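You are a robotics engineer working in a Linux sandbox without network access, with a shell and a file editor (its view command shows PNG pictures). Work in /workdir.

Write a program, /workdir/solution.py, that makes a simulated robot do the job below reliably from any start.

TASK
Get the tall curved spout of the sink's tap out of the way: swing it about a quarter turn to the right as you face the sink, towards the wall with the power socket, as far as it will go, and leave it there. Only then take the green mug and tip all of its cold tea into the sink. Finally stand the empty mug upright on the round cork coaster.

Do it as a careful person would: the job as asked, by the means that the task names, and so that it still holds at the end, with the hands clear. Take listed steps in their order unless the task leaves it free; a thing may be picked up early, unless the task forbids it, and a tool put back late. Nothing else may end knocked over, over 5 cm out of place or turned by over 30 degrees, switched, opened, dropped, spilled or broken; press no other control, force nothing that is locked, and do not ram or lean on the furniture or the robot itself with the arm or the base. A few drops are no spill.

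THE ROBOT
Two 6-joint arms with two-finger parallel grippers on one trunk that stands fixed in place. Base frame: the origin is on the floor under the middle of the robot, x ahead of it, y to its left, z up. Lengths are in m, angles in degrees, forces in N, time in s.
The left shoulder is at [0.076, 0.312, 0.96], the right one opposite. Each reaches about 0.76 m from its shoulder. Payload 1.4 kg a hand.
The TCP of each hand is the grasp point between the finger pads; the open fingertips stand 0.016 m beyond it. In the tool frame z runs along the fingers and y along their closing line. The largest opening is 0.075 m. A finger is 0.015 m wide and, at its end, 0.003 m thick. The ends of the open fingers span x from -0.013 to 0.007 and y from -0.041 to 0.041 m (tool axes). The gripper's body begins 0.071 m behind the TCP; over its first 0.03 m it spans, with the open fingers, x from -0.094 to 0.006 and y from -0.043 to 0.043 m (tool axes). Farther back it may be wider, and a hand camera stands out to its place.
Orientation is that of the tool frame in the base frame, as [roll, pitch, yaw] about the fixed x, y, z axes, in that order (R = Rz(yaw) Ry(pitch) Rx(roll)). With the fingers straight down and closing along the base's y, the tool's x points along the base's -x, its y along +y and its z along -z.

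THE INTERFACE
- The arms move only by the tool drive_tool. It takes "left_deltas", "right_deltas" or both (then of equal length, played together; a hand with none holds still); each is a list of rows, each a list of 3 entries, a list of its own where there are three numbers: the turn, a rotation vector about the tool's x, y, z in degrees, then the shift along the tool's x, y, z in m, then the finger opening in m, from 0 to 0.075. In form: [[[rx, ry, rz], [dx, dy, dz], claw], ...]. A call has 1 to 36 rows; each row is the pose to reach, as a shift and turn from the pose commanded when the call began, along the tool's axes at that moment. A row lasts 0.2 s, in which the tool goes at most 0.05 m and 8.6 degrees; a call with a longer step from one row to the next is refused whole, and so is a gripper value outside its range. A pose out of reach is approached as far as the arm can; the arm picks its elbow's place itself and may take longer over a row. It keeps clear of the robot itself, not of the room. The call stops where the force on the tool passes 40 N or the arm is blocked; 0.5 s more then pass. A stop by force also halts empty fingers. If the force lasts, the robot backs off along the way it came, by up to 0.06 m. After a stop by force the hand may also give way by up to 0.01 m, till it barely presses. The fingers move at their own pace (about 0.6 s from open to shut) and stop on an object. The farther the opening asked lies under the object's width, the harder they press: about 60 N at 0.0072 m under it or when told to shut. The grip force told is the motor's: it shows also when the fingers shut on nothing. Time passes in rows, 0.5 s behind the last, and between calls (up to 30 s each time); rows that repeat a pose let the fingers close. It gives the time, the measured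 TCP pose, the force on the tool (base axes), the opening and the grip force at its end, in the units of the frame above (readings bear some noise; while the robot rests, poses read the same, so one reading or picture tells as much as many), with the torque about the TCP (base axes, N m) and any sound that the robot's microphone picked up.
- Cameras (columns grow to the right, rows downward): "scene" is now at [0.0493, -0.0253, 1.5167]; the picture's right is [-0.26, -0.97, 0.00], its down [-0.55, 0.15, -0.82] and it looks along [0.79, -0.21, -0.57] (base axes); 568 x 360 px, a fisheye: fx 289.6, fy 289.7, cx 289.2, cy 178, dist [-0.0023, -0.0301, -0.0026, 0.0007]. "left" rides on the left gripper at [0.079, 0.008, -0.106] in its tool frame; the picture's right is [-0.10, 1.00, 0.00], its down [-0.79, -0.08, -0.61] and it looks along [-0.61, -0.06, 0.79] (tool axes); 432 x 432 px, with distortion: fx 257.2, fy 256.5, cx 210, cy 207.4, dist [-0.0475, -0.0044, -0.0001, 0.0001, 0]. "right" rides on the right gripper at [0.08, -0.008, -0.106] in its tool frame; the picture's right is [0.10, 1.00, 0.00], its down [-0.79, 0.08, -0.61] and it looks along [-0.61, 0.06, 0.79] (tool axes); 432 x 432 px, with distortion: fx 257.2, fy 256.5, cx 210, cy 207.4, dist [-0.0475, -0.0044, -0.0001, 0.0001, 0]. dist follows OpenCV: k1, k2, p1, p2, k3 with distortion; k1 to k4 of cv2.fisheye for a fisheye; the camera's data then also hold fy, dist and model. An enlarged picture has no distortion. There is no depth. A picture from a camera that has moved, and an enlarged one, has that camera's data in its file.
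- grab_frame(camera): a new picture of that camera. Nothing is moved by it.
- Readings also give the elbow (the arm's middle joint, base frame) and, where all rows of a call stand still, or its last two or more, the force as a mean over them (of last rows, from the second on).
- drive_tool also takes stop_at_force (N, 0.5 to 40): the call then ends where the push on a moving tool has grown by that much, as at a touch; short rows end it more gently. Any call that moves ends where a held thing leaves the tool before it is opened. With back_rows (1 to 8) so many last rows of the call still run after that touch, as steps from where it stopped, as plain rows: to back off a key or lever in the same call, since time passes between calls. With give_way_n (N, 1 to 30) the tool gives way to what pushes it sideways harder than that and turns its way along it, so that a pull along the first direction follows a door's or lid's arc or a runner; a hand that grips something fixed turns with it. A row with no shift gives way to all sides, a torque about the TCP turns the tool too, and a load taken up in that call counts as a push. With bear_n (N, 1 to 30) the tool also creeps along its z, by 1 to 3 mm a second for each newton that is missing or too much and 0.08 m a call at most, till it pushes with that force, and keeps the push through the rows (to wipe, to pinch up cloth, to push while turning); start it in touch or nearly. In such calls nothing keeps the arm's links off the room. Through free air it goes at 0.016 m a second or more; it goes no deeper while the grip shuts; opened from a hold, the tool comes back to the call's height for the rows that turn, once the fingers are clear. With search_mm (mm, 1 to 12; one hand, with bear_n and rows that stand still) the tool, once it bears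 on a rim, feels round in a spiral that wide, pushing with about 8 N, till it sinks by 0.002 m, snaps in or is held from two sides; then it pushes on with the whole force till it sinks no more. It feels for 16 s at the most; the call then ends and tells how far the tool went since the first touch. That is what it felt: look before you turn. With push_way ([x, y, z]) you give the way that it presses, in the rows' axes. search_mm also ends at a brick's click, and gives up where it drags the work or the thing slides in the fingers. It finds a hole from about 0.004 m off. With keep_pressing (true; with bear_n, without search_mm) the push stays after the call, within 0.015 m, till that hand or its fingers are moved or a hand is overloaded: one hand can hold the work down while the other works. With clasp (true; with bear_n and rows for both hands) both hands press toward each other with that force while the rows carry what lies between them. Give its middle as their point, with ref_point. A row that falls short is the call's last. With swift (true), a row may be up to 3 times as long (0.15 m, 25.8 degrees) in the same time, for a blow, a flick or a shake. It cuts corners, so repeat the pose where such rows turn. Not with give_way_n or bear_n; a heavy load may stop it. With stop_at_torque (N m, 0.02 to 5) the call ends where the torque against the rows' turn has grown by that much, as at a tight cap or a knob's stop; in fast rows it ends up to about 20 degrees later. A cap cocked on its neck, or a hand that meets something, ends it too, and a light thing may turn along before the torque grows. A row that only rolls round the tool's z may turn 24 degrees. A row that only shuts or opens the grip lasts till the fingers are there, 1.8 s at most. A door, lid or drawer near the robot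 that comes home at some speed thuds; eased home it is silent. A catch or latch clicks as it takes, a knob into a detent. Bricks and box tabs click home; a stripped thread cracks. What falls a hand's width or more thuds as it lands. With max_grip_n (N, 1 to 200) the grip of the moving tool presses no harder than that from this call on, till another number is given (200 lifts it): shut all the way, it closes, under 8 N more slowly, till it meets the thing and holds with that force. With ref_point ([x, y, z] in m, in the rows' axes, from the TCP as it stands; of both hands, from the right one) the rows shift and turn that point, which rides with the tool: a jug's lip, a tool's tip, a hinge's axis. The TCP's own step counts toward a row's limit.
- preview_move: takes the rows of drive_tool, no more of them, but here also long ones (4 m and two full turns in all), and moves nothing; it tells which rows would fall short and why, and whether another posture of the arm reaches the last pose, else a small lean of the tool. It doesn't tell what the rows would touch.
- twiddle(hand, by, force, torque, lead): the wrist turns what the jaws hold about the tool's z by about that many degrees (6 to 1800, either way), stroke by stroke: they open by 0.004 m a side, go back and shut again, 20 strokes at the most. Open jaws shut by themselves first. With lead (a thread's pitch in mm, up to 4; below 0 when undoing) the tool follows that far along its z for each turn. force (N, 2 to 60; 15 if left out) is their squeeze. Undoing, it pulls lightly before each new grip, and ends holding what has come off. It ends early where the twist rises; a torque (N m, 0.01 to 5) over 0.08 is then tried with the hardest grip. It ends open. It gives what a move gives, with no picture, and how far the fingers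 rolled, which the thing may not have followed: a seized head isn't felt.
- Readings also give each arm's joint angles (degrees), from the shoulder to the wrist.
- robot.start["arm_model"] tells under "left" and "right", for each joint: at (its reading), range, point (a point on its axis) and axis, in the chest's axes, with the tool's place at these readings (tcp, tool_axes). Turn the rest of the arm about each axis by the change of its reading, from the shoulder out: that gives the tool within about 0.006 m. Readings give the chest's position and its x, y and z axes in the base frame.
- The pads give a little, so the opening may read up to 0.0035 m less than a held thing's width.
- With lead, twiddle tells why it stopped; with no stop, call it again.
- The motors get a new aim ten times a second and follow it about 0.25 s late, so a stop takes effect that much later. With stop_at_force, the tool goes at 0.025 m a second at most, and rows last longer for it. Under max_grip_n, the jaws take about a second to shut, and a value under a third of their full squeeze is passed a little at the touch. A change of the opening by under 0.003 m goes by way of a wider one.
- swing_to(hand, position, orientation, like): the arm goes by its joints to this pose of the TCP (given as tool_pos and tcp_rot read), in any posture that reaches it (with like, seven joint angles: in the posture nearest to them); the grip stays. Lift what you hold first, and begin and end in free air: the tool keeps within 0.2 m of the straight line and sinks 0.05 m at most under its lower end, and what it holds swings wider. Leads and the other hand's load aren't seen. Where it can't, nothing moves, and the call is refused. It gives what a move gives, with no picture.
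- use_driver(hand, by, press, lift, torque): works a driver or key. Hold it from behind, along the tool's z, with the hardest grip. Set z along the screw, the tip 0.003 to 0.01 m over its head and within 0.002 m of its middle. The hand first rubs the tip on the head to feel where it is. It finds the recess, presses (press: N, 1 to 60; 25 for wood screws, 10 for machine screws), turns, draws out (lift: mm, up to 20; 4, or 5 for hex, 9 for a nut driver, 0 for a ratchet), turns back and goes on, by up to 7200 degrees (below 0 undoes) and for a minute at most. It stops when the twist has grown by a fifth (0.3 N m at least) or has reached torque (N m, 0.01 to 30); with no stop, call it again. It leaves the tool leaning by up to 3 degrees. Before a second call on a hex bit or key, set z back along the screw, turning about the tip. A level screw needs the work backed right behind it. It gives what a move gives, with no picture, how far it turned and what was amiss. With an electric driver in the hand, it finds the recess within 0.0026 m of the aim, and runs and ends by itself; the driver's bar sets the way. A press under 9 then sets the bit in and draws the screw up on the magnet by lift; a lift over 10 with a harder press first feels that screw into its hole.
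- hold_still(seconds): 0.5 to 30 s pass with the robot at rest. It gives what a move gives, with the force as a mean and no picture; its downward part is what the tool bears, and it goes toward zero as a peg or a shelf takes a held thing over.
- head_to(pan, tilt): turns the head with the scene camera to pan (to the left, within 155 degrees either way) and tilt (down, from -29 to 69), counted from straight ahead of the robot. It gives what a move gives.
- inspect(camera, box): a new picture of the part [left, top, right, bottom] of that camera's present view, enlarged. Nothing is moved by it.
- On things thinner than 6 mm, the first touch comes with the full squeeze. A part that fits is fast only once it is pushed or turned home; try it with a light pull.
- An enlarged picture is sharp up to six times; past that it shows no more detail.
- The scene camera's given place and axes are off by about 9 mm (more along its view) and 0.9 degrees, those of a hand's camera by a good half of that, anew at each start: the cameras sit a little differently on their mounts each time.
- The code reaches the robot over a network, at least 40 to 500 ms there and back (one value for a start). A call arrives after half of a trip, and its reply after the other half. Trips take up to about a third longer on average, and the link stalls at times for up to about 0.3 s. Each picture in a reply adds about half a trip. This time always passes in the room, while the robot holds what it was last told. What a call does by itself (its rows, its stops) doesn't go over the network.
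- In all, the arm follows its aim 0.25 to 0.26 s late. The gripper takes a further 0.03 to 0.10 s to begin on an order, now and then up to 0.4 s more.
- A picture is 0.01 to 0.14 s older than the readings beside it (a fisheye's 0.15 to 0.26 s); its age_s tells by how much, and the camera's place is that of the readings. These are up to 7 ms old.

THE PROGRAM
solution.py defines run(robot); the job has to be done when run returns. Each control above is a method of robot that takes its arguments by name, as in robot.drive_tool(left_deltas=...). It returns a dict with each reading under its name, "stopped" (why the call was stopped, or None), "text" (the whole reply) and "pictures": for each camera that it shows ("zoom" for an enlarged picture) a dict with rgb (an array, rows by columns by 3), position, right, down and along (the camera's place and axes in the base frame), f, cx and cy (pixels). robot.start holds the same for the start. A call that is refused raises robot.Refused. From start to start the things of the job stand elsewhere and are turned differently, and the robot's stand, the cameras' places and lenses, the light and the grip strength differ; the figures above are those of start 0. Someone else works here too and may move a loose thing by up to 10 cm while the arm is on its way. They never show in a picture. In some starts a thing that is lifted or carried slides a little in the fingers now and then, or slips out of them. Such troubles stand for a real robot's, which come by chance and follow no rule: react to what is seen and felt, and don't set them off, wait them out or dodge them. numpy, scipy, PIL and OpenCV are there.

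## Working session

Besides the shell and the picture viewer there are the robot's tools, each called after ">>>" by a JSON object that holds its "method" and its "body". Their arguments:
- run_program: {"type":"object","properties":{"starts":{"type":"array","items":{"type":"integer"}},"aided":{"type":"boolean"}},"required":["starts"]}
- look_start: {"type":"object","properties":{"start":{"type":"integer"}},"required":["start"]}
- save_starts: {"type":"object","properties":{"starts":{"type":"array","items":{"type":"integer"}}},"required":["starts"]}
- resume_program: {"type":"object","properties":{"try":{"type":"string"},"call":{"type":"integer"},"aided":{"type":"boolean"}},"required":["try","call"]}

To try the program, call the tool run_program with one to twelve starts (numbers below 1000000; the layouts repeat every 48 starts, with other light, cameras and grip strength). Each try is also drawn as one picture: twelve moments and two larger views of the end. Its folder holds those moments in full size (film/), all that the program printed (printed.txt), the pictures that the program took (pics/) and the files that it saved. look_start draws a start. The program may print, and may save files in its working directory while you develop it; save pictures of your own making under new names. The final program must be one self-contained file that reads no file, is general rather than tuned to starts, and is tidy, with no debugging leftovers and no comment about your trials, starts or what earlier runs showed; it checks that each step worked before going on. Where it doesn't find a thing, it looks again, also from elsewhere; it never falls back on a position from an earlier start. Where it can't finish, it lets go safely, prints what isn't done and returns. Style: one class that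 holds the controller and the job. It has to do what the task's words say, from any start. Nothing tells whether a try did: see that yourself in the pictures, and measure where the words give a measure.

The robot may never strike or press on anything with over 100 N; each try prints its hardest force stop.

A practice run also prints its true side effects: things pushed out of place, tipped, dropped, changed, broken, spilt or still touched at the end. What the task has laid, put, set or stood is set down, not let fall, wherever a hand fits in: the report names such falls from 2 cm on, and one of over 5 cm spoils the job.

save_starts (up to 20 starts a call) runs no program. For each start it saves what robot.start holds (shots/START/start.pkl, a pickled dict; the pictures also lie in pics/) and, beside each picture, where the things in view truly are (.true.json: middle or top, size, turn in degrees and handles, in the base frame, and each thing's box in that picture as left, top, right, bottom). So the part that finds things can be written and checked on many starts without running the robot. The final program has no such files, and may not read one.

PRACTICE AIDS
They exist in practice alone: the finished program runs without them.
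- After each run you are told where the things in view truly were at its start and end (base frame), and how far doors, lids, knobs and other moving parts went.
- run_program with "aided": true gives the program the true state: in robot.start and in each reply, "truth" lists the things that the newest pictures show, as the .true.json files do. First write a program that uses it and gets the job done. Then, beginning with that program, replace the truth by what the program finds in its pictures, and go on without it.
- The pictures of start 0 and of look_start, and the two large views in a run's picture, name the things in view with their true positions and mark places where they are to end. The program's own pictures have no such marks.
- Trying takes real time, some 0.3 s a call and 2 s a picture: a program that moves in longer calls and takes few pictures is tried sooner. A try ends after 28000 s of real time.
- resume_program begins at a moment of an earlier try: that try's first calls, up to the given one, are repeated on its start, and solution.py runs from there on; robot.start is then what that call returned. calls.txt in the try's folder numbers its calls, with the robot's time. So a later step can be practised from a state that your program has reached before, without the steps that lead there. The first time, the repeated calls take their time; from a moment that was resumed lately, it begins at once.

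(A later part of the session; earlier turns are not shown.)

```bash
cd /workdir && wc -l job.py && sed -n 1,420p job.py
```

```text
867 job.py
"""Swing the tap's spout aside, empty the green mug into the sink, stand it on the cork coaster.

Lengths are in metres, angles in degrees, places in the robot's base frame.
"""
import cv2
import numpy as np
from scipy.optimize import least_squares
from scipy.spatial.transform import Rotation

UP = np.array([0.0, 0.0, 1.0])
ZERO = np.zeros(3)

# Sizes and shapes of the things. Where they stand is found in the pictures.
WORKTOP = 0.91
WORKTOP_HALF_DEPTH = 0.32
# Edges round the sink's middle: the axis across each, its offset, the side that is brighter.
SINK_EDGES = ((1, 0.232, 1), (1, -0.232, -1), (1, 0.269, 1), (1, -0.269, -1),
              (0, 0.179, 1), (0, -0.189, -1), (0, -WORKTOP_HALF_DEPTH, 1))
POURING_SPOT = np.array([-0.06, 0.105, 0.0])  # from the sink's middle
TAP_FOOT = np.array([0.234, 0.0, 0.0])
SPOUT_REACH = 0.19
SPOUT_RADIUS = 0.011
SPOUT_MOUTH = 0.208  # above the worktop
SPOUT_BEND = 0.25
SPOUT_SWING = 90.0
MUG_HEIGHT = 0.095
MUG_RADIUS = 0.039
MUG_PROFILE = ((0.0, MUG_RADIUS), (0.092, 0.036), (MUG_HEIGHT, 0.035))  # depth, radius
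MUG_HANDLE = ((0.015, 0.046), (0.014, 0.056), (0.020, 0.066), (0.030, 0.071), (0.041, 0.072),
              (0.052, 0.068), (0.062, 0.060), (0.070, 0.050))
MUG_WEIGHT = 3.2  # newtons
COASTER_RADIUS = 0.05
COASTER_TOP = WORKTOP + 0.006

# The robot.
PARKED = np.array([-50.0, -20.0, 90.0, 60.0, 90.0, 0.0])
STIFFNESS = np.array([1.3, 1.3, 1.3, 0.2, 0.2, 0.17])  # N m per degree, joint by joint
ELBOW_BENT = 34.0  # with a straighter elbow the joints' friction reads as a large force
ELBOW_STRETCHED = 28.0
HEAD_VIEWS = ((0, 40), (30, 45), (-30, 45))
# The outline that the hand's camera sees of a shut finger, in the tool frame.
FINGER_OUTLINE = np.array([[0.007, 0.0175, -0.035], [0.007, 0.0077, -0.012], [0.007, 0.0027, 0.016],
                           [0.007, 0.0, 0.016], [-0.005, -0.0003, 0.014], [-0.025, -0.0003, -0.02]])
PINCH_RIM = np.array([-0.007, -0.033, 0.0])  # the mug's axis from the TCP: ahead, left
PINCH_OPENING = 0.04


class Setback(Exception):
    """A step did not work out."""


def level(heading):
    """The level unit vector with this heading."""
    angle = np.radians(heading)
    return np.stack([np.cos(angle), np.sin(angle), np.zeros_like(angle)], axis=-1)


def heading_of(vector):
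    return np.degrees(np.arctan2(vector[..., 1], vector[..., 0]))


def unit(vector):
    return vector / np.linalg.norm(vector, axis=-1, keepdims=True)


def wrap(angle):
    return (angle + 180.0) % 360.0 - 180.0


def angle_between(a, b):
    return np.degrees(np.arccos(np.clip(a @ b, -1.0, 1.0)))


def turn(vector):
    """The matrix of a rotation vector."""
    return cv2.Rodrigues(np.radians(np.asarray(vector, float)))[0]


def turn_vector(matrix):
    return Rotation.from_matrix(matrix).as_rotvec(degrees=True)


def pointing(heading, pitch):
    """Tool axes with the fingers along a heading, pitched down, and the camera under them."""
    return turn(heading * UP) @ turn([0.0, 90.0 + pitch, 0.0])


def camera_axes(picture):
    return np.array([picture["right"], picture["down"], picture["along"]])


def remounted(picture, twist, shift):
    """The picture with its camera turned about, and shifted along, its own axes."""
    axes = turn(twist).T @ camera_axes(picture)
    return dict(picture, right=axes[0], down=axes[1], along=axes[2],
                position=picture["position"] + shift @ axes)


def project(picture, points):
    """The pixels at which a picture shows these points."""
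    local = (np.asarray(points) - picture["position"]) @ camera_axes(picture).T
    flat = local[..., :2] / np.maximum(local[..., 2:], 1e-3)
    radius = np.linalg.norm(flat, axis=-1, keepdims=True) + 1e-9
    if picture.get("model") == "fisheye":
        theta = np.arctan(radius)
        flat = flat * theta / radius * np.polyval([*picture["dist"][::-1], 1.0], theta ** 2)
    elif "dist" in picture:
        flat = flat * np.polyval([*picture["dist"][1::-1], 1.0], np.minimum(radius, 1.5) ** 2)
    focal = [picture["f"], picture.get("fy", picture["f"])]
    return flat * focal + [picture["cx"], picture["cy"]]


def sample(image, pixels):
    """The values of an image at a two-dimensional array of pixels; zero outside it."""
    return cv2.remap(image.astype(np.float32), pixels.astype(np.float32), None, cv2.INTER_LINEAR)


def outside_hull(corners, pixels):
    """How far each pixel lies outside the convex hull of the corners (negative inside)."""
    hull = corners[cv2.convexHull(corners.astype(np.float32), returnPoints=False)[:, 0]]
    sides = np.roll(hull, -1, axis=0) - hull
    normals = unit(sides[:, ::-1] * [1.0, -1.0] + 1e-12)
    return (pixels @ normals.T - (normals * hull).sum(axis=1)).max(axis=-1)


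def outline(mask):
    """Pixels on the borders of a mask's larger patches, less those on the picture's edge."""
    borders = cv2.findContours(mask.astype(np.uint8), cv2.RETR_LIST, cv2.CHAIN_APPROX_NONE)[0]
    pixels = np.vstack([np.zeros((0, 2))] + [b[::3, 0] for b in borders if len(b) > 60])
    return pixels[((pixels > 1) & (pixels < np.array(mask.shape[::-1]) - 2)).all(axis=1)]


def colours(picture, blur):
    return cv2.GaussianBlur(picture["rgb"].astype(np.float32), (0, 0), blur).transpose(2, 0, 1)


def brightness(picture, blur):
    return np.log(colours(picture, blur).mean(axis=0) + 8.0)


def tints(picture):
    """How much more red than blue, and than green, each pixel has than the picture at large."""
    red, green, blue = np.log(colours(picture, 1.2) + 3.0)
    return [red - other - np.median(red - other) for other in (blue, green)]


def green_mask(picture):
    warmth, redness = tints(picture)
    return (redness < -0.17) & (redness - warmth < -0.14)


def cork_mask(picture):
    warmth, redness = tints(picture)
    return (warmth > 0.28) & (redness > 0.2 * warmth) & (redness < 0.65 * warmth)


def tea_mask(picture):
    warmth, redness = tints(picture)
    return (warmth > 0.6) & (redness > 0.3)


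def peaks(score, places, least):
    """Up to three places, well apart and the best first, whose score is high enough."""
    score, found = score.copy(), []
    while len(found) < 3 and score.max() > least:
        found.append(places.reshape(-1, 3)[score.argmax()])
        score[np.linalg.norm(places - found[-1], axis=-1) < 0.07] = least
    return found


def mug_rings(mug):
    """Circles round the mug's body, from the rim down to the foot.

    A mug's pose has three rows: the middle of its rim, its axis and the way to its handle.
    """
    rim, axis = mug[:2]
    across = unit(np.cross(axis, np.eye(3)[np.abs(axis).argmin()]))
    circle = level(np.arange(0.0, 360.0, 7.5))[:, :2] @ [across, np.cross(axis, across)]
    return np.array([rim - depth * axis + radius * circle for depth, radius in MUG_PROFILE])


def mug_handle(mug):
    return np.array([mug[0] - depth * mug[1] + radius * mug[2] for depth, radius in MUG_HANDLE])


def mug_foot(mug):
    return mug[0] - MUG_HEIGHT * mug[1]


def fit_mug(picture, mug, slack):
    """Fit the mug's body to the green outline in a picture, starting from a guessed pose.

    slack: how far the guess may be off sideways, in height and in tilt. Returns the pose and
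    the length of the outline that was matched, in widths of the mug.
    """
    def pixels_per_metre(point):
        return picture["f"] / np.linalg.norm(point - picture["position"])

    handle = np.vstack([mug_handle([*mug[:2], turn(by * mug[1]) @ mug[2]]) for by in (-15, 0, 15)])
    border = outline(green_mask(picture))
    border = border[outside_hull(project(picture, handle), border)
                    > 0.007 * pixels_per_metre(handle.mean(axis=0))]
    width = 2.0 * MUG_RADIUS * pixels_per_metre(mug[0])
    scale = np.repeat(slack, (2, 1, 3))

    def posed(change):
        return np.vstack([mug[0] + (change * scale)[:3], mug[1:] @ turn((change * scale)[3:]).T])

    def distances(change, pixels):
        pose = posed(change)
        rings = project(picture, mug_rings(pose))
        body = outside_hull(rings.reshape(-1, 2), pixels)
        if (picture["position"] - pose[0]) @ pose[1] < 0.0:
            return body
        mouth = outside_hull(rings[0], pixels)
        return np.where(np.abs(mouth) < np.abs(body), mouth, body)

    def cost(change, pixels, gate):
        off = distances(change, pixels) * 6.0 / gate
        return np.r_[np.sign(off) * np.sqrt(np.log1p(off ** 2)), 3.0 * change]

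    best = np.zeros(6)
    for limit in np.array([0.4, 0.15, 0.05]) * width:
        near = border[np.abs(distances(best, border)) < limit]
        if len(near) < 20:
            return mug, 0.0
        best = least_squares(cost, best, args=(near, limit), max_nfev=25).x
    return posed(best), 3.0 * (np.abs(distances(best, border)) < 0.015 * width).sum() / width


def handle_way(picture, mug):
    """The way in which a handle best accounts for the green beside the standing mug's body."""
    ways = level(np.arange(0.0, 360.0, 3.0))
    on, past = (project(picture, [mug_handle([*mug[:2], stretch * way]) for way in ways])
                for stretch in (1.0, 1.3))
    body, green = project(picture, mug_rings(mug)).reshape(-1, 2), green_mask(picture)
    votes = (2.0 * sample(green, on) - 1.0) * (outside_hull(body, on) > 4)
    # Green that goes on past the handle belongs to something else.
    votes[:, 3:] -= 2.5 * (sample(green, past) * (outside_hull(body, past) > 40))[:, 3:]
    return ways[sum(np.roll(votes.sum(axis=1), by) for by in range(-2, 3)).argmax()]


class TeaJob:
    """The controller of both arms and the head, and the job that they do."""

    def __init__(self, robot):
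        self.robot = robot
        self.state = robot.start
        self.arms = {hand: self.read_arm_model(hand) for hand in ("left", "right")}
        self.aim = {hand: self.joints(hand) for hand in self.arms}
        self.sent = {hand: self.tool_pose(hand) for hand in self.arms}
        self.opening = {hand: min(self.state[hand + "_width"], 0.075) for hand in self.arms}
        self.load = {hand: 0.0 for hand in self.arms}
        self.view = None
        self.scene = None
        self.mount = (ZERO, ZERO)  # how the head's camera truly sits: its twist and its shift
        self.hand_mount = (ZERO, ZERO)
        self.room = np.eye(3)  # the worktop's axes
        self.sink = None
        self.spout_stop = None
        self.coaster = None
        self.held = None  # the mug's pose in the tool frame
        self.taken_from = None
        self.emptied = False

    # ---------------------------------------------------------------- kinematics

    def read_arm_model(self, hand):
        model = self.state["arm_model"][hand]
        chest, axes = np.array(self.state["chest position"]), np.array(self.state["chest axes"])
        used = np.linalg.norm(model["axis"], axis=1) > 0.5
        low, high = (np.array(model["range"])[used] + [3.0, -3.0]).T
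        low[3] += 6.0  # room for the wrist to be aimed above a load
        return {"used": used, "low": low, "high": high, "at": np.array(model["at"])[used],
                "points": chest + np.array(model["point"])[used] @ axes,
                "axes": unit(np.array(model["axis"])[used] @ axes),
                "tcp": chest + np.array(model["tcp"]) @ axes,
                "tool": Rotation.from_matrix((np.array(model["tool_axes"]) @ axes).T).as_matrix()}

    def joints(self, hand):
        return np.array(self.state[hand + "_joint angles"])[self.arms[hand]["used"]]

    def tool_pose(self, hand):
        axes = Rotation.from_euler("xyz", self.state[hand + "_tcp_rot"], degrees=True)
        return np.array(self.state[hand + "_tool_pos"]), axes.as_matrix()

    def chain(self, hand, joints):
        """The TCP, the tool's axes, and each joint's place and axis at these joint angles."""
        arm = self.arms[hand]
        rotation, shift, points, axes = np.eye(3), np.zeros(3), [], []
        for point, axis, angle in zip(arm["points"], arm["axes"], joints - arm["at"]):
            points.append(rotation @ point + shift)
            axes.append(rotation @ axis)
            rotation = rotation @ turn(axis * angle)
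            shift = points[-1] - rotation @ point
        return (rotation @ arm["tcp"] + shift, rotation @ arm["tool"],
                np.array(points), np.array(axes))

    def solve(self, hand, seed, misses, elbow=ELBOW_BENT):
        """The joint angles near the seed at which misses(tcp, tool, points, joints) is least."""
        low, high = self.arms[hand]["low"].copy(), self.arms[hand]["high"]
        low[2] = elbow

        def cost(joints):
            return np.r_[misses(*self.chain(hand, joints)[:3], joints), 0.003 * (joints - seed)]

        start = np.clip(seed, low + 0.01, high - 0.01)
        return least_squares(cost, start, bounds=(low, high), ftol=1e-5, max_nfev=60).x

    def reach(self, hand, seed, place, axes, firmness=1.0):
        """Joint angles for a pose; a low firmness gives up the tool's axes before its place."""
        return self.solve(hand, seed, lambda tcp, tool, points, joints: np.r_[
            500.0 * (tcp - place), firmness * turn_vector(tool @ axes.T)])

    def sag(self, hand, joints):
        """How far each joint, and the TCP, gives under one newton hung from the fingers."""
        tcp, _, points, axes = self.chain(hand, joints)
        levers = (axes * np.cross(UP, tcp - points)).sum(axis=1)
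        return levers / STIFFNESS, np.radians(levers / STIFFNESS) @ levers

    # ---------------------------------------------------------------- motion

    def follow(self, hand, path, speed=0.15, spin=35.0, opening=None, load=None):
        """Drive through a list of joint angles, aiming high enough to carry the load."""
        if opening is not None:
            self.opening[hand] = opening
        loads = [self.load[hand], self.load[hand] if load is None else load]
        dense = [self.aim[hand]]
        for joints in path:
            count = int(np.abs(joints - dense[-1]).max()) + 2
            dense.extend(np.linspace(dense[-1], joints, count)[1:])
        poses = [self.chain(hand, joints) for joints in dense]
        clock = np.cumsum([0.0] + [
            max(np.linalg.norm(b[0] - a[0]) / speed,
                np.linalg.norm(turn_vector(a[1].T @ b[1])) / spin, 1e-4)
            for a, b in zip(poses, poses[1:])])
        count = int(max(clock[-1] / 0.2, 2.0 * abs(loads[1] - loads[0]))) + 3
        pace = np.minimum(np.minimum(np.arange(count), np.arange(count)[::-1]) + 1.0, 3.0)
        steps = [(np.array([np.interp(share * clock[-1], clock, j) for j in np.transpose(dense)]),
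                  np.interp(share, [0.0, 1.0], loads)) for share in np.cumsum(pace) / pace.sum()]
        steps.append(steps[-1])
        for first in range(0, len(steps), 36):
            self.drive(hand, steps[first:first + 36])

    def drive(self, hand, steps):
        """Send one call's rows, each given as joint angles and a load."""
        origin, axes = self.sent[hand]
        rows = []
        for joints, load in steps:
            tcp, tool = self.chain(hand, joints - load * self.sag(hand, joints)[0])[:2]
            rows.append([turn_vector(axes.T @ tool).tolist(), ((tcp - origin) @ axes).tolist(),
                         float(self.opening[hand])])
        self.state = self.robot.drive_tool(**{hand + "_deltas": rows})
        self.sent[hand] = (tcp, tool)
        self.aim[hand], self.load[hand] = steps[-1]
        if self.state["stopped"] or "out of reach" in self.state["text"]:
            self.sent[hand], self.aim[hand] = self.tool_pose(hand), self.joints(hand)
            self.load[hand] = 0.0
            raise Setback(f"the {hand} arm stopped: {self.state['stopped'] or 'out of reach'}")

    def slide(self, hand, place, axes, firmness=1.0, **how):
        """Take the TCP along a straight line."""
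        joints, path = self.aim[hand], []
        start = self.chain(hand, joints)[0]
        for point in np.linspace(start, place, int(np.linalg.norm(place - start) / 0.025) + 2)[1:]:
            joints = self.reach(hand, joints, point, axes, firmness)
            path.append(joints)
        self.follow(hand, path, **how)

    def set_fingers(self, hand, opening):
        self.opening[hand] = opening
        self.drive(hand, [(self.aim[hand], self.load[hand])] * 4)

    def park(self, hand):
        """Raise the hand above everything on the worktop, then fold the arm out of the view."""
        tcp, tool = self.chain(hand, self.aim[hand])[:2]
        if tcp[2] < WORKTOP + 0.18:
            self.slide(hand, np.r_[tcp[:2], WORKTOP + 0.2], tool, firmness=0.05)
        self.follow(hand, [PARKED], speed=0.2)
        # Rows are relative. One absolute move makes the commanded pose known again.
        tcp, tool = self.chain(hand, PARKED)[:2]
        angles = Rotation.from_matrix(tool).as_euler("xyz", degrees=True)
        self.state = self.robot.swing_to(hand=hand, position=tcp.tolist(),
                                         orientation=angles.tolist(),
                                         like=np.insert(PARKED, 2, 0.0).tolist())
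        self.sent[hand], self.aim[hand] = (tcp, tool), PARKED

    # ---------------------------------------------------------------- seeing

    def look(self, view):
        if view != self.view:
            self.robot.head_to(pan=view[0], tilt=view[1])
            self.state = self.robot.hold_still(seconds=0.5)
            self.view = view
        picture = self.robot.grab_frame(camera="scene")["pictures"]["scene"]
        self.scene = remounted(picture, *self.mount)
        return self.scene

    def look_closer(self, place, size):
        """An enlarged picture of what lies within `size` of a place."""
        height, width = self.scene["rgb"].shape[:2]
        half = size * self.scene["f"] / np.linalg.norm(place - self.scene["position"])
        half = np.clip(half, 47.0, [0.4 * width, 0.5 * height])
        middle = np.clip(project(self.scene, place), half, [width, height] - half)
        box = [int(edge) for edge in np.r_[middle - half, middle + half]]
        picture = self.robot.inspect(camera="scene", box=box)["pictures"]["zoom"]
        return remounted(picture, *self.mount)

    def square_up(self, view):
        """Find the camera's twist, and the worktop's axes, from the room's straight edges."""
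        self.mount = (ZERO, ZERO)
        scene = self.look(view)
        wide = self.look_closer(scene["position"] + scene["along"], 1.0)
        grey = np.sqrt(wide["rgb"].mean(axis=2))
        ends = cv2.createLineSegmentDetector().detect((255 * grey / grey.max()).astype(np.uint8))[0]
        if ends is None:
            return
        ends = ends.reshape(-1, 2, 2) - [wide["cx"], wide["cy"]]
        lengths = np.linalg.norm(ends[:, 1] - ends[:, 0], axis=1)
        weights = np.minimum(lengths, 150.0) * (lengths > 15.0)
```

```bash
cd /workdir && sed -n 420,1000p job.py
```

```text
        weights = np.minimum(lengths, 150.0) * (lengths > 15.0)
        rays = np.insert(ends, 2, wide["f"], axis=2) @ camera_axes(wide)
        normals = unit(np.cross(rays[:, 0], rays[:, 1]))

        def cost(change, gate):
            off = np.degrees(np.abs(normals @ turn(change).T).min(axis=1)) / gate
            return off * np.sqrt(weights / (1.0 + off ** 2))

        best = min(np.outer(range(-30, 31, 2), UP), key=lambda c: np.linalg.norm(cost(c, 2.0)))
        for limit in (1.5, 0.7, 0.35):
            best = least_squares(cost, best, args=(limit,)).x
        self.room = turn(-best[2] * UP) if abs(best[2]) > 3.0 else np.eye(3)
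        self.mount = (camera_axes(wide) @ turn_vector(self.room @ turn(best)), ZERO)
        self.scene = remounted(scene, *self.mount)

    def grid(self, height, cell):
        """Places at a height over the worktop, or over all that is ahead while it is unknown."""
        near, far = 0.15, 1.2
        if self.sink is not None:
            near, far = (self.sink @ self.room)[0] + np.array([-1, 1]) * WORKTOP_HALF_DEPTH
        x, y = np.mgrid[near:far:cell, -0.85:0.85:cell]
        return np.stack([x, y, np.full_like(x, height)], axis=-1) @ self.room.T

    def match_sink(self, picture, cell=0.003):
        """How well the sink's edges match a picture at best, and where."""
        places = self.grid(WORKTOP, cell)
        plan = sample(brightness(picture, 0.6), project(picture, places))
        slopes = np.clip(np.gradient(cv2.GaussianBlur(plan, (0, 0), 1.5)), -0.1, 0.1)
        slopes = [cv2.blur(slopes[0], (121, 1)), cv2.blur(slopes[1], (1, 95))]
        score = np.mean([np.tanh(side * np.roll(slopes[axis], -round(offset / cell), axis) / 0.06)
                         for axis, offset, side in SINK_EDGES], axis=0)
        return score.max(), places.reshape(-1, 3)[score.argmax()]

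    def find_sink(self):
        """The middle of the sink. Its apparent size tells how far forward the camera sits."""
        for view in HEAD_VIEWS:
            self.square_up(view)
            advances = np.linspace([0.0, 0.0, -0.035], [0.0, 0.0, 0.035], 15)
            matches = [self.match_sink(remounted(self.scene, ZERO, by)) for by in advances]
            best = np.argmax([score for score, _ in matches])
            if matches[best][0] > 0.5:
                self.mount = (self.mount[0], advances[best])
                return matches[best][1]
        raise Setback("the sink is not to be seen")

    def find_spout(self):
        """The heading from the tap's foot to the spout's mouth, by the edges of the tube."""
        foot = self.sink + self.room @ TAP_FOOT
        headings = heading_of(self.room[:, 0]) + np.arange(90.0, 271.0, 1.5)
        arc = np.radians(np.arange(0.0, 181.0, 6.0))
        out = SPOUT_REACH * np.r_[np.zeros(15), 0.5 - 0.5 * np.cos(arc), np.ones(6)]
        high = SPOUT_BEND + np.r_[np.linspace(-0.15, -0.01, 15), 0.5 * SPOUT_REACH * np.sin(arc),
                                  np.linspace(-0.006, -0.036, 6)]
        tube = foot + out[:, None] * level(headings)[:, None] + high[:, None] * UP
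        for view in HEAD_VIEWS:
            self.look(view)
            close = self.look_closer(tube.mean(axis=(0, 1)), 0.24)
            side = SPOUT_RADIUS * unit(np.cross(np.gradient(tube, axis=1), tube - close["position"]))
            edges, beyond = (np.hstack([project(close, tube - by * side),
                                        project(close, tube + by * side)]) for by in (1.0, 1.4))
            width = 5.0 * np.linalg.norm(beyond - edges, axis=-1).mean()
            slopes = np.dstack(np.gradient(brightness(close, 0.06 * width))[::-1])
            across = unit(beyond - edges) * width / 1.5

            def contrast(pixels):
                return np.tanh(np.abs((sample(slopes, pixels) * across).sum(axis=2))).mean(axis=1)

            shifts = np.mgrid[-0.35:0.36:0.05, -0.3:0.31:0.1].reshape(2, -1).T * width
            score = np.max([contrast(edges + by) - contrast(beyond + by) for by in shifts], axis=0)
            if score.max() > 0.25:
                return headings[score.argmax()]
        raise Setback("the spout is not to be seen")

    def find_mug(self):
        """The pose of the standing mug."""
        rims = self.grid(WORKTOP + MUG_HEIGHT, 0.007).reshape(-1, 1, 3)
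        for view in HEAD_VIEWS:
            picture = self.look(view)
            facing = heading_of(picture["position"] - rims)
            wall = np.hstack([rims - depth * UP + MUG_RADIUS * level(facing + [-50, -20, 20, 50])
                              for depth in (0.012, 0.035, 0.06, 0.085)])
            clear = np.hstack([rims + 0.7 * MUG_RADIUS * level(facing + [-80, -40, 0, 40, 80, 180])]
                              + [rims - depth * UP + 1.3 * MUG_RADIUS * level(facing + [-90, 90])
                                 for depth in (0.03, 0.06, 0.09)])
            inside, outside = (sample(green_mask(picture), project(picture, points)).mean(axis=1)
                               for points in (wall, clear))
            fits = []
            for rim in peaks(inside - outside, rims[:, 0], 0.55):
                close = self.look_closer(rim - 0.04 * UP, 0.11)
                mug = fit_mug(close, np.array([rim, UP, ZERO]), (0.02, 0.003, 1.0))[0]
                mug[2] = handle_way(close, mug)
                fits.append(fit_mug(close, mug, (0.02, 0.003, 6.0)))
                if fits[-1][1] > 2.4:
                    break
            mug, matched = max(fits, key=lambda fit: fit[1], default=(None, 0.0))
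            if matched > 1.5:
                return mug
        raise Setback("the green mug is not to be seen standing on the worktop")

    @staticmethod
    def match_coaster(close, guess):
        """The middle of the coaster's top near a guess, or None; part of its edge is enough."""
        cork = cv2.GaussianBlur(cork_mask(close).astype(np.float32), (0, 0), 2.0)
        shifts = np.mgrid[-0.045:0.045:0.0015, -0.045:0.045:0.0015, 0:1].reshape(3, -1, 1)
        middles = guess + shifts.transpose(1, 2, 0)
        core = middles - 0.5 * (COASTER_TOP - WORKTOP) * UP
        spokes = level(np.arange(0.0, 360.0, 5.0))
        inner, outer = (sample(cork, project(close, core + (COASTER_RADIUS + gap) * spokes))
                        for gap in (-0.003, 0.004))
        edge = (inner - 2.0 * outer).mean(axis=1)
        if edge.max() < 0.25:
            return None
        return middles[edge > 0.95 * edge.max(), 0].mean(axis=0)

    def find_coaster(self):
        """The middle of the coaster's top."""
        places = self.grid(COASTER_TOP, 0.005)
        radii = np.hypot(*np.mgrid[-15:16, -15:16]) * 0.005 / COASTER_RADIUS
        disc = ((radii < 1.0) - 1.0 * (radii > 1.2)) / (radii < 1.0).sum()
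        for view in HEAD_VIEWS:
            picture = self.look(view)
            cover = cv2.filter2D(sample(cork_mask(picture), project(picture, places)), -1, disc)
            for guess in peaks(cover, places, 0.1):
                coaster = self.match_coaster(self.look_closer(guess, 0.13), guess)
                if coaster is not None:
                    return coaster
        raise Setback("the cork coaster is not to be seen")

    def find_hand_mount(self):
        """Find how the hand's camera truly sits from where it shows the open fingers."""
        picture = self.robot.grab_frame(camera="left")["pictures"]["left"]
        light, (tcp, tool) = brightness(picture, 0.7), self.tool_pose("left")
        corners = FINGER_OUTLINE + [0.0, 0.5 * self.state["left_width"], 0.0]
        corners = tcp + np.array([corners, corners[::-1] * [1.0, -1.0, 1.0]]) @ tool.T
        points = np.linspace(corners[:, :-1], corners[:, 1:], 10)
        outward = unit(np.gradient(project(picture, points), axis=0))[..., ::-1] * [-1.5, 1.5]
        points, outward = points[1:-1].reshape(-1, 3), outward[1:-1].reshape(-1, 2)
        shifts = np.mgrid[-12:13, -12:13, -20:21].reshape(3, -1).T * 0.001
        pixels = project(picture, points - (shifts @ camera_axes(picture))[:, None])
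        score = np.tanh(sample(light, pixels + outward) - sample(light, pixels - outward)).mean(1)
        if score.max() > 0.25:
            self.hand_mount = (ZERO, shifts[score.argmax()])

    def mug_from_hand(self, mug, slack):
        """The mug's pose as the hand's camera sees it, given a guess."""
        picture = self.robot.grab_frame(camera="left")["pictures"]["left"]
        picture = remounted(picture, *self.hand_mount)
        for doubt in (1.0, 2.5):
            seen, matched = fit_mug(picture, mug, doubt * np.array(slack))
            if matched > 0.9:
                return seen
        raise Setback("the mug is not where the hand expects it")

    # ---------------------------------------------------------------- the spout

    def beside_spout(self, hand, heading, gap, overlap=0.04):
        """Joint angles that lay the shut fingers left of the spout's mouth, their tips past it.

        Also returns by how much the tips get past it, which is less at the end of the reach.
        Late in the swing the fingers turn left, so that their side keeps facing the way it goes.
        """
        mouth = self.sink + self.room @ TAP_FOOT + SPOUT_MOUTH * UP + SPOUT_REACH * level(heading)

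        def misses(tcp, tool, points, joints):
            ahead = level(heading_of(tool[:, 2]))
            offset = tcp + 0.016 * tool[:, 2] - mouth
            return np.r_[500.0 * (offset[2] - 0.016 - 0.3 * max(offset @ ahead, 0.0)),
                         500.0 * (offset @ np.cross(UP, ahead) - SPOUT_RADIUS - 0.004 - gap),
                         100.0 * (offset @ ahead - overlap),
                         500.0 * min(offset @ ahead - 0.015, 0.0),
                         0.3 * min(wrap(heading_of(ahead) - heading + 228.0), 0.0),
                         3.0 * (tool[2, 2] - 0.25), 0.15 * (joints[4] - 90.0), 0.1 * joints[5],
                         0.13 * min(joints[2] - ELBOW_BENT - 4.0, 0.0)]

        seed = np.array([0.0, 30.0, 75.0, -25.0, 90.0, 0.0])
        joints = self.solve(hand, seed, misses, ELBOW_STRETCHED)
        tcp, tool = self.chain(hand, joints)[:2]
        return joints, (tcp + 0.016 * tool[:, 2] - mouth) @ level(heading_of(tool[:, 2]))

    def push_spout(self, hand, start, end, overrun):
        """Push the spout round from one heading to another, then on by at most the overrun.

        Returns whether the fingers were brought to a halt there.
        """
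        def beside(heading, gap, overlap=0.04):
            return self.beside_spout(hand, heading, gap, overlap)[0]

        try:
            self.follow(hand, [beside(start, 0.045, by) for by in (-0.14, -0.08, -0.02, 0.04)],
                        opening=0.0)
            self.follow(hand, [beside(heading, 0.0) for heading in np.linspace(start, end, 16)],
                        speed=0.05)
            for extra in np.arange(0.02, overrun, 0.02):
                before = self.tool_pose(hand)[0]
                self.follow(hand, [beside(end, -extra, 0.04 + 0.3 * extra)], speed=0.03)
                tcp, tool = self.tool_pose(hand)
                lag, progress = np.array([tcp - self.sent[hand][0], before - tcp]) @ tool[:, 1]
                if lag > 0.042 and progress < 0.003:
                    return True
            return False
        finally:
            tcp, tool = self.tool_pose(hand)
            back = -level(heading_of(tool[:, 2]))
            self.slide(hand, tcp + 0.008 * tool[:, 1] + 0.015 * back, tool, speed=0.05)
            self.slide(hand, tcp + 0.02 * tool[:, 1] + 0.16 * back, tool)
            self.park(hand)

    def swing_spout(self):
        """Swing the spout to the right until its stop is both felt and seen."""
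        heading = self.find_spout()
        if self.spout_stop is None:
            self.spout_stop = heading + SPOUT_SWING
        if self.beside_spout("right", heading, 0.045)[1] < 0.03:
            if self.spout_stop - heading > 60.0:
                self.push_spout("left", heading, heading + 30.0, 0.0)
                heading = self.find_spout()
        halted = self.push_spout("right", heading, max(heading, self.spout_stop), 0.11)
        if self.find_spout() < self.spout_stop - (12.0 if halted else 4.0):
            raise Setback("the spout has not come to its stop")

    # ---------------------------------------------------------------- the mug

    def pick_up(self, mug):
        """Pinch the mug's wall on its left side, clear of the handle, and lift it."""
        shoulder = self.arms["left"]["points"][0]
        # Steep, deep fingers hold best; flatter ones reach a coaster that lies far off.
        span = np.linalg.norm((self.coaster - shoulder)[:2])
        pitch, depth = (np.interp(span, [0.58, 0.7], ends) for ends in ([45, 35], [0.022, 0.014]))
        straight = heading_of(mug[0] - shoulder) + 10.0
        heading = next(straight + by for by in sorted(range(-60, 61, 2), key=abs)
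                       if abs(wrap(straight + by + 93.0 - heading_of(mug[2]))) > 50.0)
        axes, to_rim = pointing(heading, pitch), turn(heading * UP) @ PINCH_RIM + depth * UP
        above = mug[0] - to_rim + (depth + 0.05) * UP - 0.035 * level(heading)
        seed = np.array([0.0, -15.0, 120.0, 20.0, 90.0, 0.0])
        self.follow("left", [self.reach("left", seed, above + by * UP, axes) for by in (0.04, 0.0)],
                    opening=PINCH_OPENING)
        again, matched = fit_mug(self.look_closer(mug[0] - 0.04 * UP, 0.11), mug, (0.02, 0.001, 0.5))
        if matched < 1.0 or np.linalg.norm(again[0] - mug[0]) > 0.008:
            raise Setback("the mug has been moved")
        self.taken_from = mug_foot(mug)

        self.find_hand_mount()
        seen = self.mug_from_hand(mug, (0.025, 0.02, 5.0))
        seen = self.close_in(seen, to_rim - (depth + 0.028) * UP, axes, (0.008, 0.012))
        # Where the mug seems to lean, it is the wrist that hangs askew of its readings.
        askew = turn(np.clip(np.degrees(np.cross(mug[1], seen[1])), -7.0, 7.0))
        seen = self.close_in(seen, askew @ to_rim, askew @ axes, (0.007, 0.004))
        self.set_fingers("left", 0.0)
        self.note_hold(seen)
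        self.check_hold()
        tcp, tool = self.sent["left"]
        self.slide("left", tcp + 0.05 * UP, tool, speed=0.05, load=MUG_WEIGHT)
        self.check_hold()

    def close_in(self, mug, to_rim, axes, tolerance):
        """Steer the open hand by its camera until the rim lies at to_rim from the TCP."""
        def off():
            miss = mug[0] - to_rim - self.tool_pose("left")[0]
            return max(np.linalg.norm(miss[:2]) / tolerance[0], abs(miss[2]) / tolerance[1])

        lag = ZERO
        for _ in range(3):
            self.slide("left", mug[0] - to_rim + lag, axes, speed=0.05)
            mug = self.mug_from_hand(mug, (0.02, 0.015, 5.0))
            lag = np.clip(self.sent["left"][0] - self.tool_pose("left")[0], -0.007, 0.007)
            if off() < 1.0:
                break
        if off() > 2.0:
            raise Setback("the fingers do not get round the mug's wall")
        return mug

    def note_hold(self, mug):
        tcp, tool = self.tool_pose("left")
        self.held = (mug - np.outer([1, 0, 0], tcp)) @ tool

    def held_mug(self):
        tcp, tool = self.tool_pose("left")
        return self.held @ tool.T + np.outer([1, 0, 0], tcp)

    def grips(self):
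        return self.opening["left"] == 0.0 and self.state["left_width"] > 0.002

    def check_hold(self):
        """See how the mug sits in the fingers by now."""
        if not self.grips():
            raise Setback("the mug is not in the fingers")
        self.note_hold(self.mug_from_hand(self.held_mug(), (0.012, 0.015, 12.0)))

    def away_from_fingers(self):
        axis = self.held[1]
        return unit(np.array([0.0, -1.0, 0.0]) + axis[1] * axis)

    def hold_at(self, seed, point, place, tilt=0.0):
        """Joint angles that bring a point of the held mug to a place, with the mug tipped away
        from the fingers. Out of reach, the mug leans and falls a little short."""
        down = (np.sin(np.radians(tilt)) * self.away_from_fingers()
                - np.cos(np.radians(tilt)) * self.held[1])
        return self.solve("left", seed, lambda tcp, tool, points, joints: np.r_[
            [250.0, 250.0, 500.0] * (tcp + tool @ point - place), 25.0 * (tool @ down + UP),
            0.06 * (joints[4] - 84.0), 500.0 * np.minimum(points[3:, 2] - WORKTOP - 0.11, 0.0)])

    def tip(self, tilts, **how):
        """Take the mug through these tilts with its lip over the pouring spot."""
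        spot = self.sink + self.room @ POURING_SPOT
        lip = self.held[0] + MUG_RADIUS * self.away_from_fingers()
        homeward = level(heading_of(self.arms["left"]["points"][0] - spot))
        path = [self.aim["left"]]
        for tilt in tilts:
            height = np.interp(tilt, [0, 70, 90, 130], [0.15, 0.09, 0.09, 0.13])
            short = np.interp(tilt, [0, 40], [0.03, 0.0])
            path.append(self.hold_at(path[-1], lip, spot + height * UP + short * homeward, tilt))
        self.follow("left", path[1:], load=MUG_WEIGHT, **how)

    def tea_in_sight(self):
        """The share of the held mug's mouth in which the head's camera sees tea."""
        mug = self.held_mug()
        close = self.look_closer(mug[0], 0.11)
        mouth = mug[0] + np.linspace(0.1, 1.0, 10)[:, None, None] * (mug_rings(mug)[0] - mug[0])
        return sample(tea_mask(close), project(close, mouth)).mean()

    def pour(self):
        """Tip the mug well past level over the sink, let it drain, and look into it."""
        self.tip([0], speed=0.1)
        self.check_hold()
        if self.held[0] @ self.held[1] < 0.004:
            raise Setback("the mug has slid too far out of the fingers")
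        self.tip(range(10, 51, 10), spin=25.0)
        self.tea_in_sight()
        self.tip(range(60, 131, 10), spin=16.0)
        self.state = self.robot.hold_still(seconds=3.0)
        self.check_hold()
        tilt = angle_between(self.held_mug()[1], UP)
        self.tip(range(120, 59, -10))
        self.emptied = self.tea_in_sight() < 0.02 and tilt > 100.0
        self.tip(range(50, -1, -10))
        self.check_hold()
        if not self.emptied:
            raise Setback("the mug is not empty yet")

    def carry(self, place, heights, **how):
        """Take the upright mug's foot through these heights over a place."""
        self.follow("left", [self.hold_at(self.aim["left"], mug_foot(self.held), place + by * UP)
                             for by in heights], load=MUG_WEIGHT, **how)

    def lower(self, place):
        """Bring the mug down on a place and hand its weight over."""
        self.carry(place, (0.03, 0.015, -0.004), speed=0.03)
        self.follow("left", [self.aim["left"]], load=0.0)

    def sight_coaster(self):
        """Look at the held mug and the coaster together; returns how far the foot is off."""
        close = self.look_closer(self.coaster + 0.05 * UP, 0.13)
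        mug, matched = fit_mug(close, self.held_mug(), (0.02, 0.006, 6.0))
        if matched > 1.0:
            self.note_hold(mug)
        seen = self.match_coaster(close, self.coaster)
        self.coaster = self.find_coaster() if seen is None else seen
        return (mug_foot(self.held_mug()) - self.coaster) * [1.0, 1.0, 0.0]

    def stand_on_coaster(self):
        self.carry(self.coaster, [0.045], speed=0.1)
        self.check_hold()
        self.sight_coaster()
        joints = self.hold_at(self.aim["left"], mug_foot(self.held), self.coaster)
        if angle_between(self.chain("left", joints)[1] @ self.held[1], UP) > 22.0:
            raise Setback("held as it is, the mug cannot be stood on the coaster")
        trim = np.zeros(3)
        for tolerance in (0.011, 0.015, 0.02):
            self.lower(self.coaster + trim)
            aimed_at = self.coaster
            miss = self.sight_coaster()
            if np.linalg.norm(miss) < tolerance:
                break
            trim -= 0.8 * (miss + self.coaster - aimed_at)
            self.carry(self.coaster + miss, [0.03], speed=0.04)
        else:
            self.lower(self.coaster + trim)
        self.release()

    def release(self):
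        """Open the fingers a little, draw them straight up out of the mug, and park the arm."""
        self.held = None
        self.load["left"] = 0.0
        self.set_fingers("left", max(self.opening["left"], 0.028))
        tcp, tool = self.sent["left"]
        clear = np.r_[tcp[:2], max(tcp[2], COASTER_TOP + MUG_HEIGHT + 0.04)]
        self.slide("left", clear, tool, firmness=0.1, speed=0.04)
        back = max(clear[0] - 0.5, 0.0) * level(heading_of(tool[:, 2]))
        self.slide("left", clear + 0.06 * UP - back, tool, firmness=0.1)
        self.park("left")

    def let_go(self):
        """Free the left hand safely: a mug that it still holds goes back to where it stood."""
        if self.held is not None and self.grips():
            tilt = int(angle_between(self.held_mug()[1], UP))
            if tilt > 40:
                self.tip([*range(tilt - 10, 0, -10), 0])
            self.carry(np.r_[mug_foot(self.held_mug())[:2], WORKTOP], [0.05], speed=0.05)
            self.carry(self.taken_from, [0.05], speed=0.1)
            self.lower(self.taken_from)
        if self.aim["left"] is not PARKED:
            self.release()

    def empty_and_stand_mug(self):
        """Do what is left to do with the mug, and see that it stands on the coaster."""
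        self.coaster = self.find_coaster()
        self.pick_up(self.find_mug())
        if not self.emptied:
            self.pour()
        self.stand_on_coaster()
        mug = self.find_mug()
        miss = np.linalg.norm((mug_foot(mug) - self.find_coaster())[:2])
        if miss > 0.022 or angle_between(mug[1], UP) > 8.0:
            raise Setback("the mug does not stand squarely on the coaster")

    # ---------------------------------------------------------------- the job

    def get_ready(self):
        for hand in self.arms:
            self.park(hand)
        self.sink = self.find_sink()

    def persist(self, step, tries):
        """Try a step until it works. Returns None then, else what was amiss the last time."""
        amiss = None
        for _ in range(tries):
            try:
                step()
                return None
            except (Setback, self.robot.Refused) as setback:
                amiss = setback
            if step == self.empty_and_stand_mug:
                self.persist(self.let_go, 3)
        return amiss

    def run(self):
        for step, tries in ((self.get_ready, 3), (self.swing_spout, 4)):
            amiss = self.persist(step, tries)
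            if amiss:
                print(f"Not done: swinging the spout, emptying and standing the mug ({amiss}).")
                return
        amiss = self.persist(self.empty_and_stand_mug, 7)
        if amiss:
            print(f"Not done: {'' if self.emptied else 'emptying and '}standing the mug ({amiss}).")


def run(robot):
    TeaJob(robot).run()
```

```bash
cd /workdir && cat dev.py sol_dev.py ed.py tr.sh summ.py logs.py; ls; ls runs
```

```text
import sys,pickle,traceback,time,numpy as np
import job
np.set_printoptions(precision=3,suppress=True,linewidth=200)
SKIP=('run','w','drive','follow','main','persist','empty_and_stand_mug','g','slide')
def true_mug(known):
    m=known.get('mug')
    return None if m is None else np.array(m['centre'])-0.019*job.level(float(m['yaw']))
class Proxy:
    def __init__(s,rb):
        s.rb=rb;s.start=rb.start;s.Refused=rb.Refused;s.log=[('start',{},s.strip(rb.start))];s.last=rb.start;s.out=open('trace.txt','w');s.known={}
        s.upd(rb.start)
    def upd(s,r):
        for t in r.get('truth',[]):
            if t['name']=='coaster' and 'top' not in t: continue
            if t['name']!='mug' or t['centre'][1]>-0.45: s.known[t['name']]=t
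    def strip(s,r):
        r=dict(r);r['pictures']={k:{a:b for a,b in p.items() if a!='rgb'} for k,p in r.get('pictures',{}).items()};return r
    def say(s,*a): print(*a,file=s.out,flush=True)
    def __getattr__(s,n):
        f=getattr(s.rb,n)
        def g(**kw):
            who='<'.join(x.name for x in traceback.extract_stack()[-2::-1] if x.filename.endswith(('job.py','dev.py')) and x.name not in SKIP)
            try: r=f(**kw)
            except s.Refused as e: s.say('REFUSED',n,who,e);raise
            s.last=r;s.upd(r);q=s.strip(r);q['who']=who;q['known']=dict(s.known);q['mount']=s.J.mount;q['hand_mount']=s.J.hand_mount;s.log.append((n,kw,q))
            if n in('drive_tool',):
                h=kw.get('hand') or ('left' if 'left_deltas' in kw else 'right')
                ex=[l for l in r['text'].split('\n') if not l.startswith(('left_','right_','chest','head','time_s','truth')) and 'joints allow' not in l and not (r['stopped'] and r['stopped'] in l)]
                m=s.known.get('mug',{})
                s.say(len(s.log)-1,who,h[0],np.array(r[h+'_tool_pos']),'w',round(r[h+'_width']*1000,1),'q',np.delete(np.round(r[h+'_joint angles']),2).astype(int),*((s.known.get('tap spout',{}).get('now'),) if 'spout' in who else (true_mug(s.known),m.get('tilt'))) if s.known else '',r['stopped'] or '',ex or '')
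            return r
        return g
def mugs(m): return f"{m[0].round(3)} lean{np.degrees(m[1][:2]).round()} h{job.heading_of(m[2]):.0f}"
def trace(J,px,names):
    for n in names:
        O=J if hasattr(J,n) else job
        def mk(n,f):
            def w(*a,**k):
                r=f(*a,**k);i=len(px.log)-1
                if n=='note_hold':
                    h=J.held;ah=job.unit(np.cross([0,1,0],h[1]))
                    px.say('   held ahead %.0f left %.0f depth %.1f pitch %.0f side %.0f'%(h[0]@ah*1000,h[0][1]*1000,h[0]@h[1]*1000,np.degrees(np.arctan2(-h[1][2],-h[1][0])),np.degrees(h[1][1])))
                elif n=='drive': px.say('      err',((J.tool_pose(a[0])[0]-J.chain(a[0],J.aim[a[0]])[0])*1000).round().astype(int))
                elif n=='fit_mug':
                    px.log[-1][2].setdefault('fits',[]).append((np.array(a[1]),a[2],np.array(r[0]),r[1]));px.say('  ',i,'fit',mugs(r[0]),'m%.1f'%r[1])
                elif n=='find_hand_mount': px.say('  ',i,n,J.hand_mount[1])
                elif n=='find_mug': px.say('  ',i,n,mugs(r),'foot',job.mug_foot(r),'true',true_mug(px.known),px.known.get('mug',{}).get('yaw'))
                else: px.say('  ',i,n,np.round(r,3) if isinstance(r,(float,np.floating,np.ndarray)) else r)
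                return r
            return w
        setattr(O,n,mk(n,getattr(O,n)))
def main(robot,cls=job.TeaJob):
    px=Proxy(robot);J=px.J=cls(px)
    job.Setback.__init__=lambda s,m:(Exception.__init__(s,m),px.say('SETBACK',m))[0]
    trace(J,px,['drive','fit_mug','find_mug','match_coaster','note_hold','find_spout','find_sink','tea_in_sight','sight_coaster','push_spout','find_hand_mount'])
    try: J.run()
    finally: pickle.dump(px.log,open('log.pkl','wb'))
import sys; sys.path.insert(0,'/workdir')
import dev
def run(robot): dev.main(robot)
def sub(a,b,f='/workdir/job.py'):
    s=open(f).read(); assert s.count(a)==1,(s.count(a),a); open(f,'w').write(s.replace(a,b))
def between(a,b,new,f='/workdir/job.py'):
    s=open(f).read(); assert s.count(a)==1,(s.count(a),a); i=s.index(a); j=s.index(b,i+1); open(f,'w').write(s[:i]+new+s[j:])
#!/bin/bash
sed -z 's/\n      err/ err/g' /workdir/runs/$(printf %03d $((10#$1)))_start${2:-*}/trace.txt | sed -E 's/ +/ /g; s/\[ /[/g; s/ \]/]/g'
import sys,glob,re
from logs import *
import job,dev
for d in sorted(glob.glob(f'runs/{int(sys.argv[1]):03d}_*'),key=lambda d:int(d.split('start')[1])):
    s=d.split('start')[1];T=open(d+'/trace.txt').read();L=pickle.load(open(d+'/log.pkl','rb'));K=L[-1][2]['known']
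    off=((dev.true_mug(K)-K['coaster']['top'])*1000).round()[:2] if 'mug' in K else ''
    print(s,'calls',len(L),'off',off,'spout',re.findall(r'(?:find_spout|\d push_spout) ([\d.]+|True|False)\n',T),'tea',re.findall(r'tea_in_sight (\S+)',T),'sight',[' '.join(str(round(float(x)*1000)) for x in m.split()[:2]) for m in re.findall(r'sight_coaster \[(.*)\]',T)])
    print('    held',' '.join(f'{float(a):.0f}/{b}' for a,b in re.findall(r'depth (\S+) pitch (\S+)',T)))
    for m in re.findall(r'((?:SETBACK|REFUSED).*)',T): print('    ',m[:150])
import glob,pickle,cv2,numpy as np,os
from mont import mont
np.set_printoptions(precision=3,suppress=True,linewidth=200)
def folder(run):
    run=str(run);a=run.split(':')
    return glob.glob(f'/workdir/runs/{int(a[0]):03d}_start'+(a[1] if len(a)>1 else '*'))[0]
def load(run):
    d=folder(run);L=pickle.load(open(d+'/log.pkl','rb'))
    files=[f for f in sorted(glob.glob(d+'/pics/*.png')) if '/000_' not in f]
    P=[p for n,kw,r in L[1:] for p in r['pictures'].values()]
    assert len(P)==len(files),(d,len(P),len(files))
    for p,f in zip(P,files): p['file']=f
    return L
def pic(L,i):
    p=dict(list(L[i][2]['pictures'].values())[0]);p['rgb']=cv2.imread(p['file'])[...,::-1].copy();return p
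def bgr(p,label=None):
    im=p['rgb'][...,::-1].astype(np.float32);im=np.clip(im*max(1,170/np.percentile(im,97)),0,255).astype(np.uint8).copy()
    if label is not None: cv2.putText(im,str(label),(5,28),0,0.9,(0,255,255),2)
    return im
def show(items,cols=4,size=400):
    mont([cv2.resize(i,(size*i.shape[1]//i.shape[0],size),interpolation=cv2.INTER_AREA) for i in items],'/workdir/v/a.png',cols)
def start_of(run): return int(folder(run).split('start')[1])
if __name__=='__main__':
    import sys
    L=load(sys.argv[1]);show([bgr(pic(L,int(i)),i) for i in sys.argv[2:]])
__pycache__
cal13.pkl
dev.py
e1.py
e2.py
ed.py
job.py
job_v1.py
lib.py
logs.py
mont.py
pics
runs
shots
sink13.pkl
sol_aided.py
sol_dev.py
solution.py
start0
study.py
summ.py
survey.py
t_cal.py
t_fing.py
t_mean.py
t_mug.py
t_off.py
t_plan.py
t_prof.py
t_sink.py
t_sink2.py
t_sp.py
tr.sh
v
003_start0
004_start0
005_start8
006_start8
007_start8
008_start20
009_start20
010_start20
011_start8
012_start13
012_start21
012_start25
013_start1
013_start12
013_start13
013_start14
013_start20
013_start22
013_start25
013_start26
013_start31
013_start5
013_start6
013_start9
014_start0
014_start20
014_start6
014_start8
015_start14
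015_start20
015_start22
015_start31
015_start6
015_start9
```

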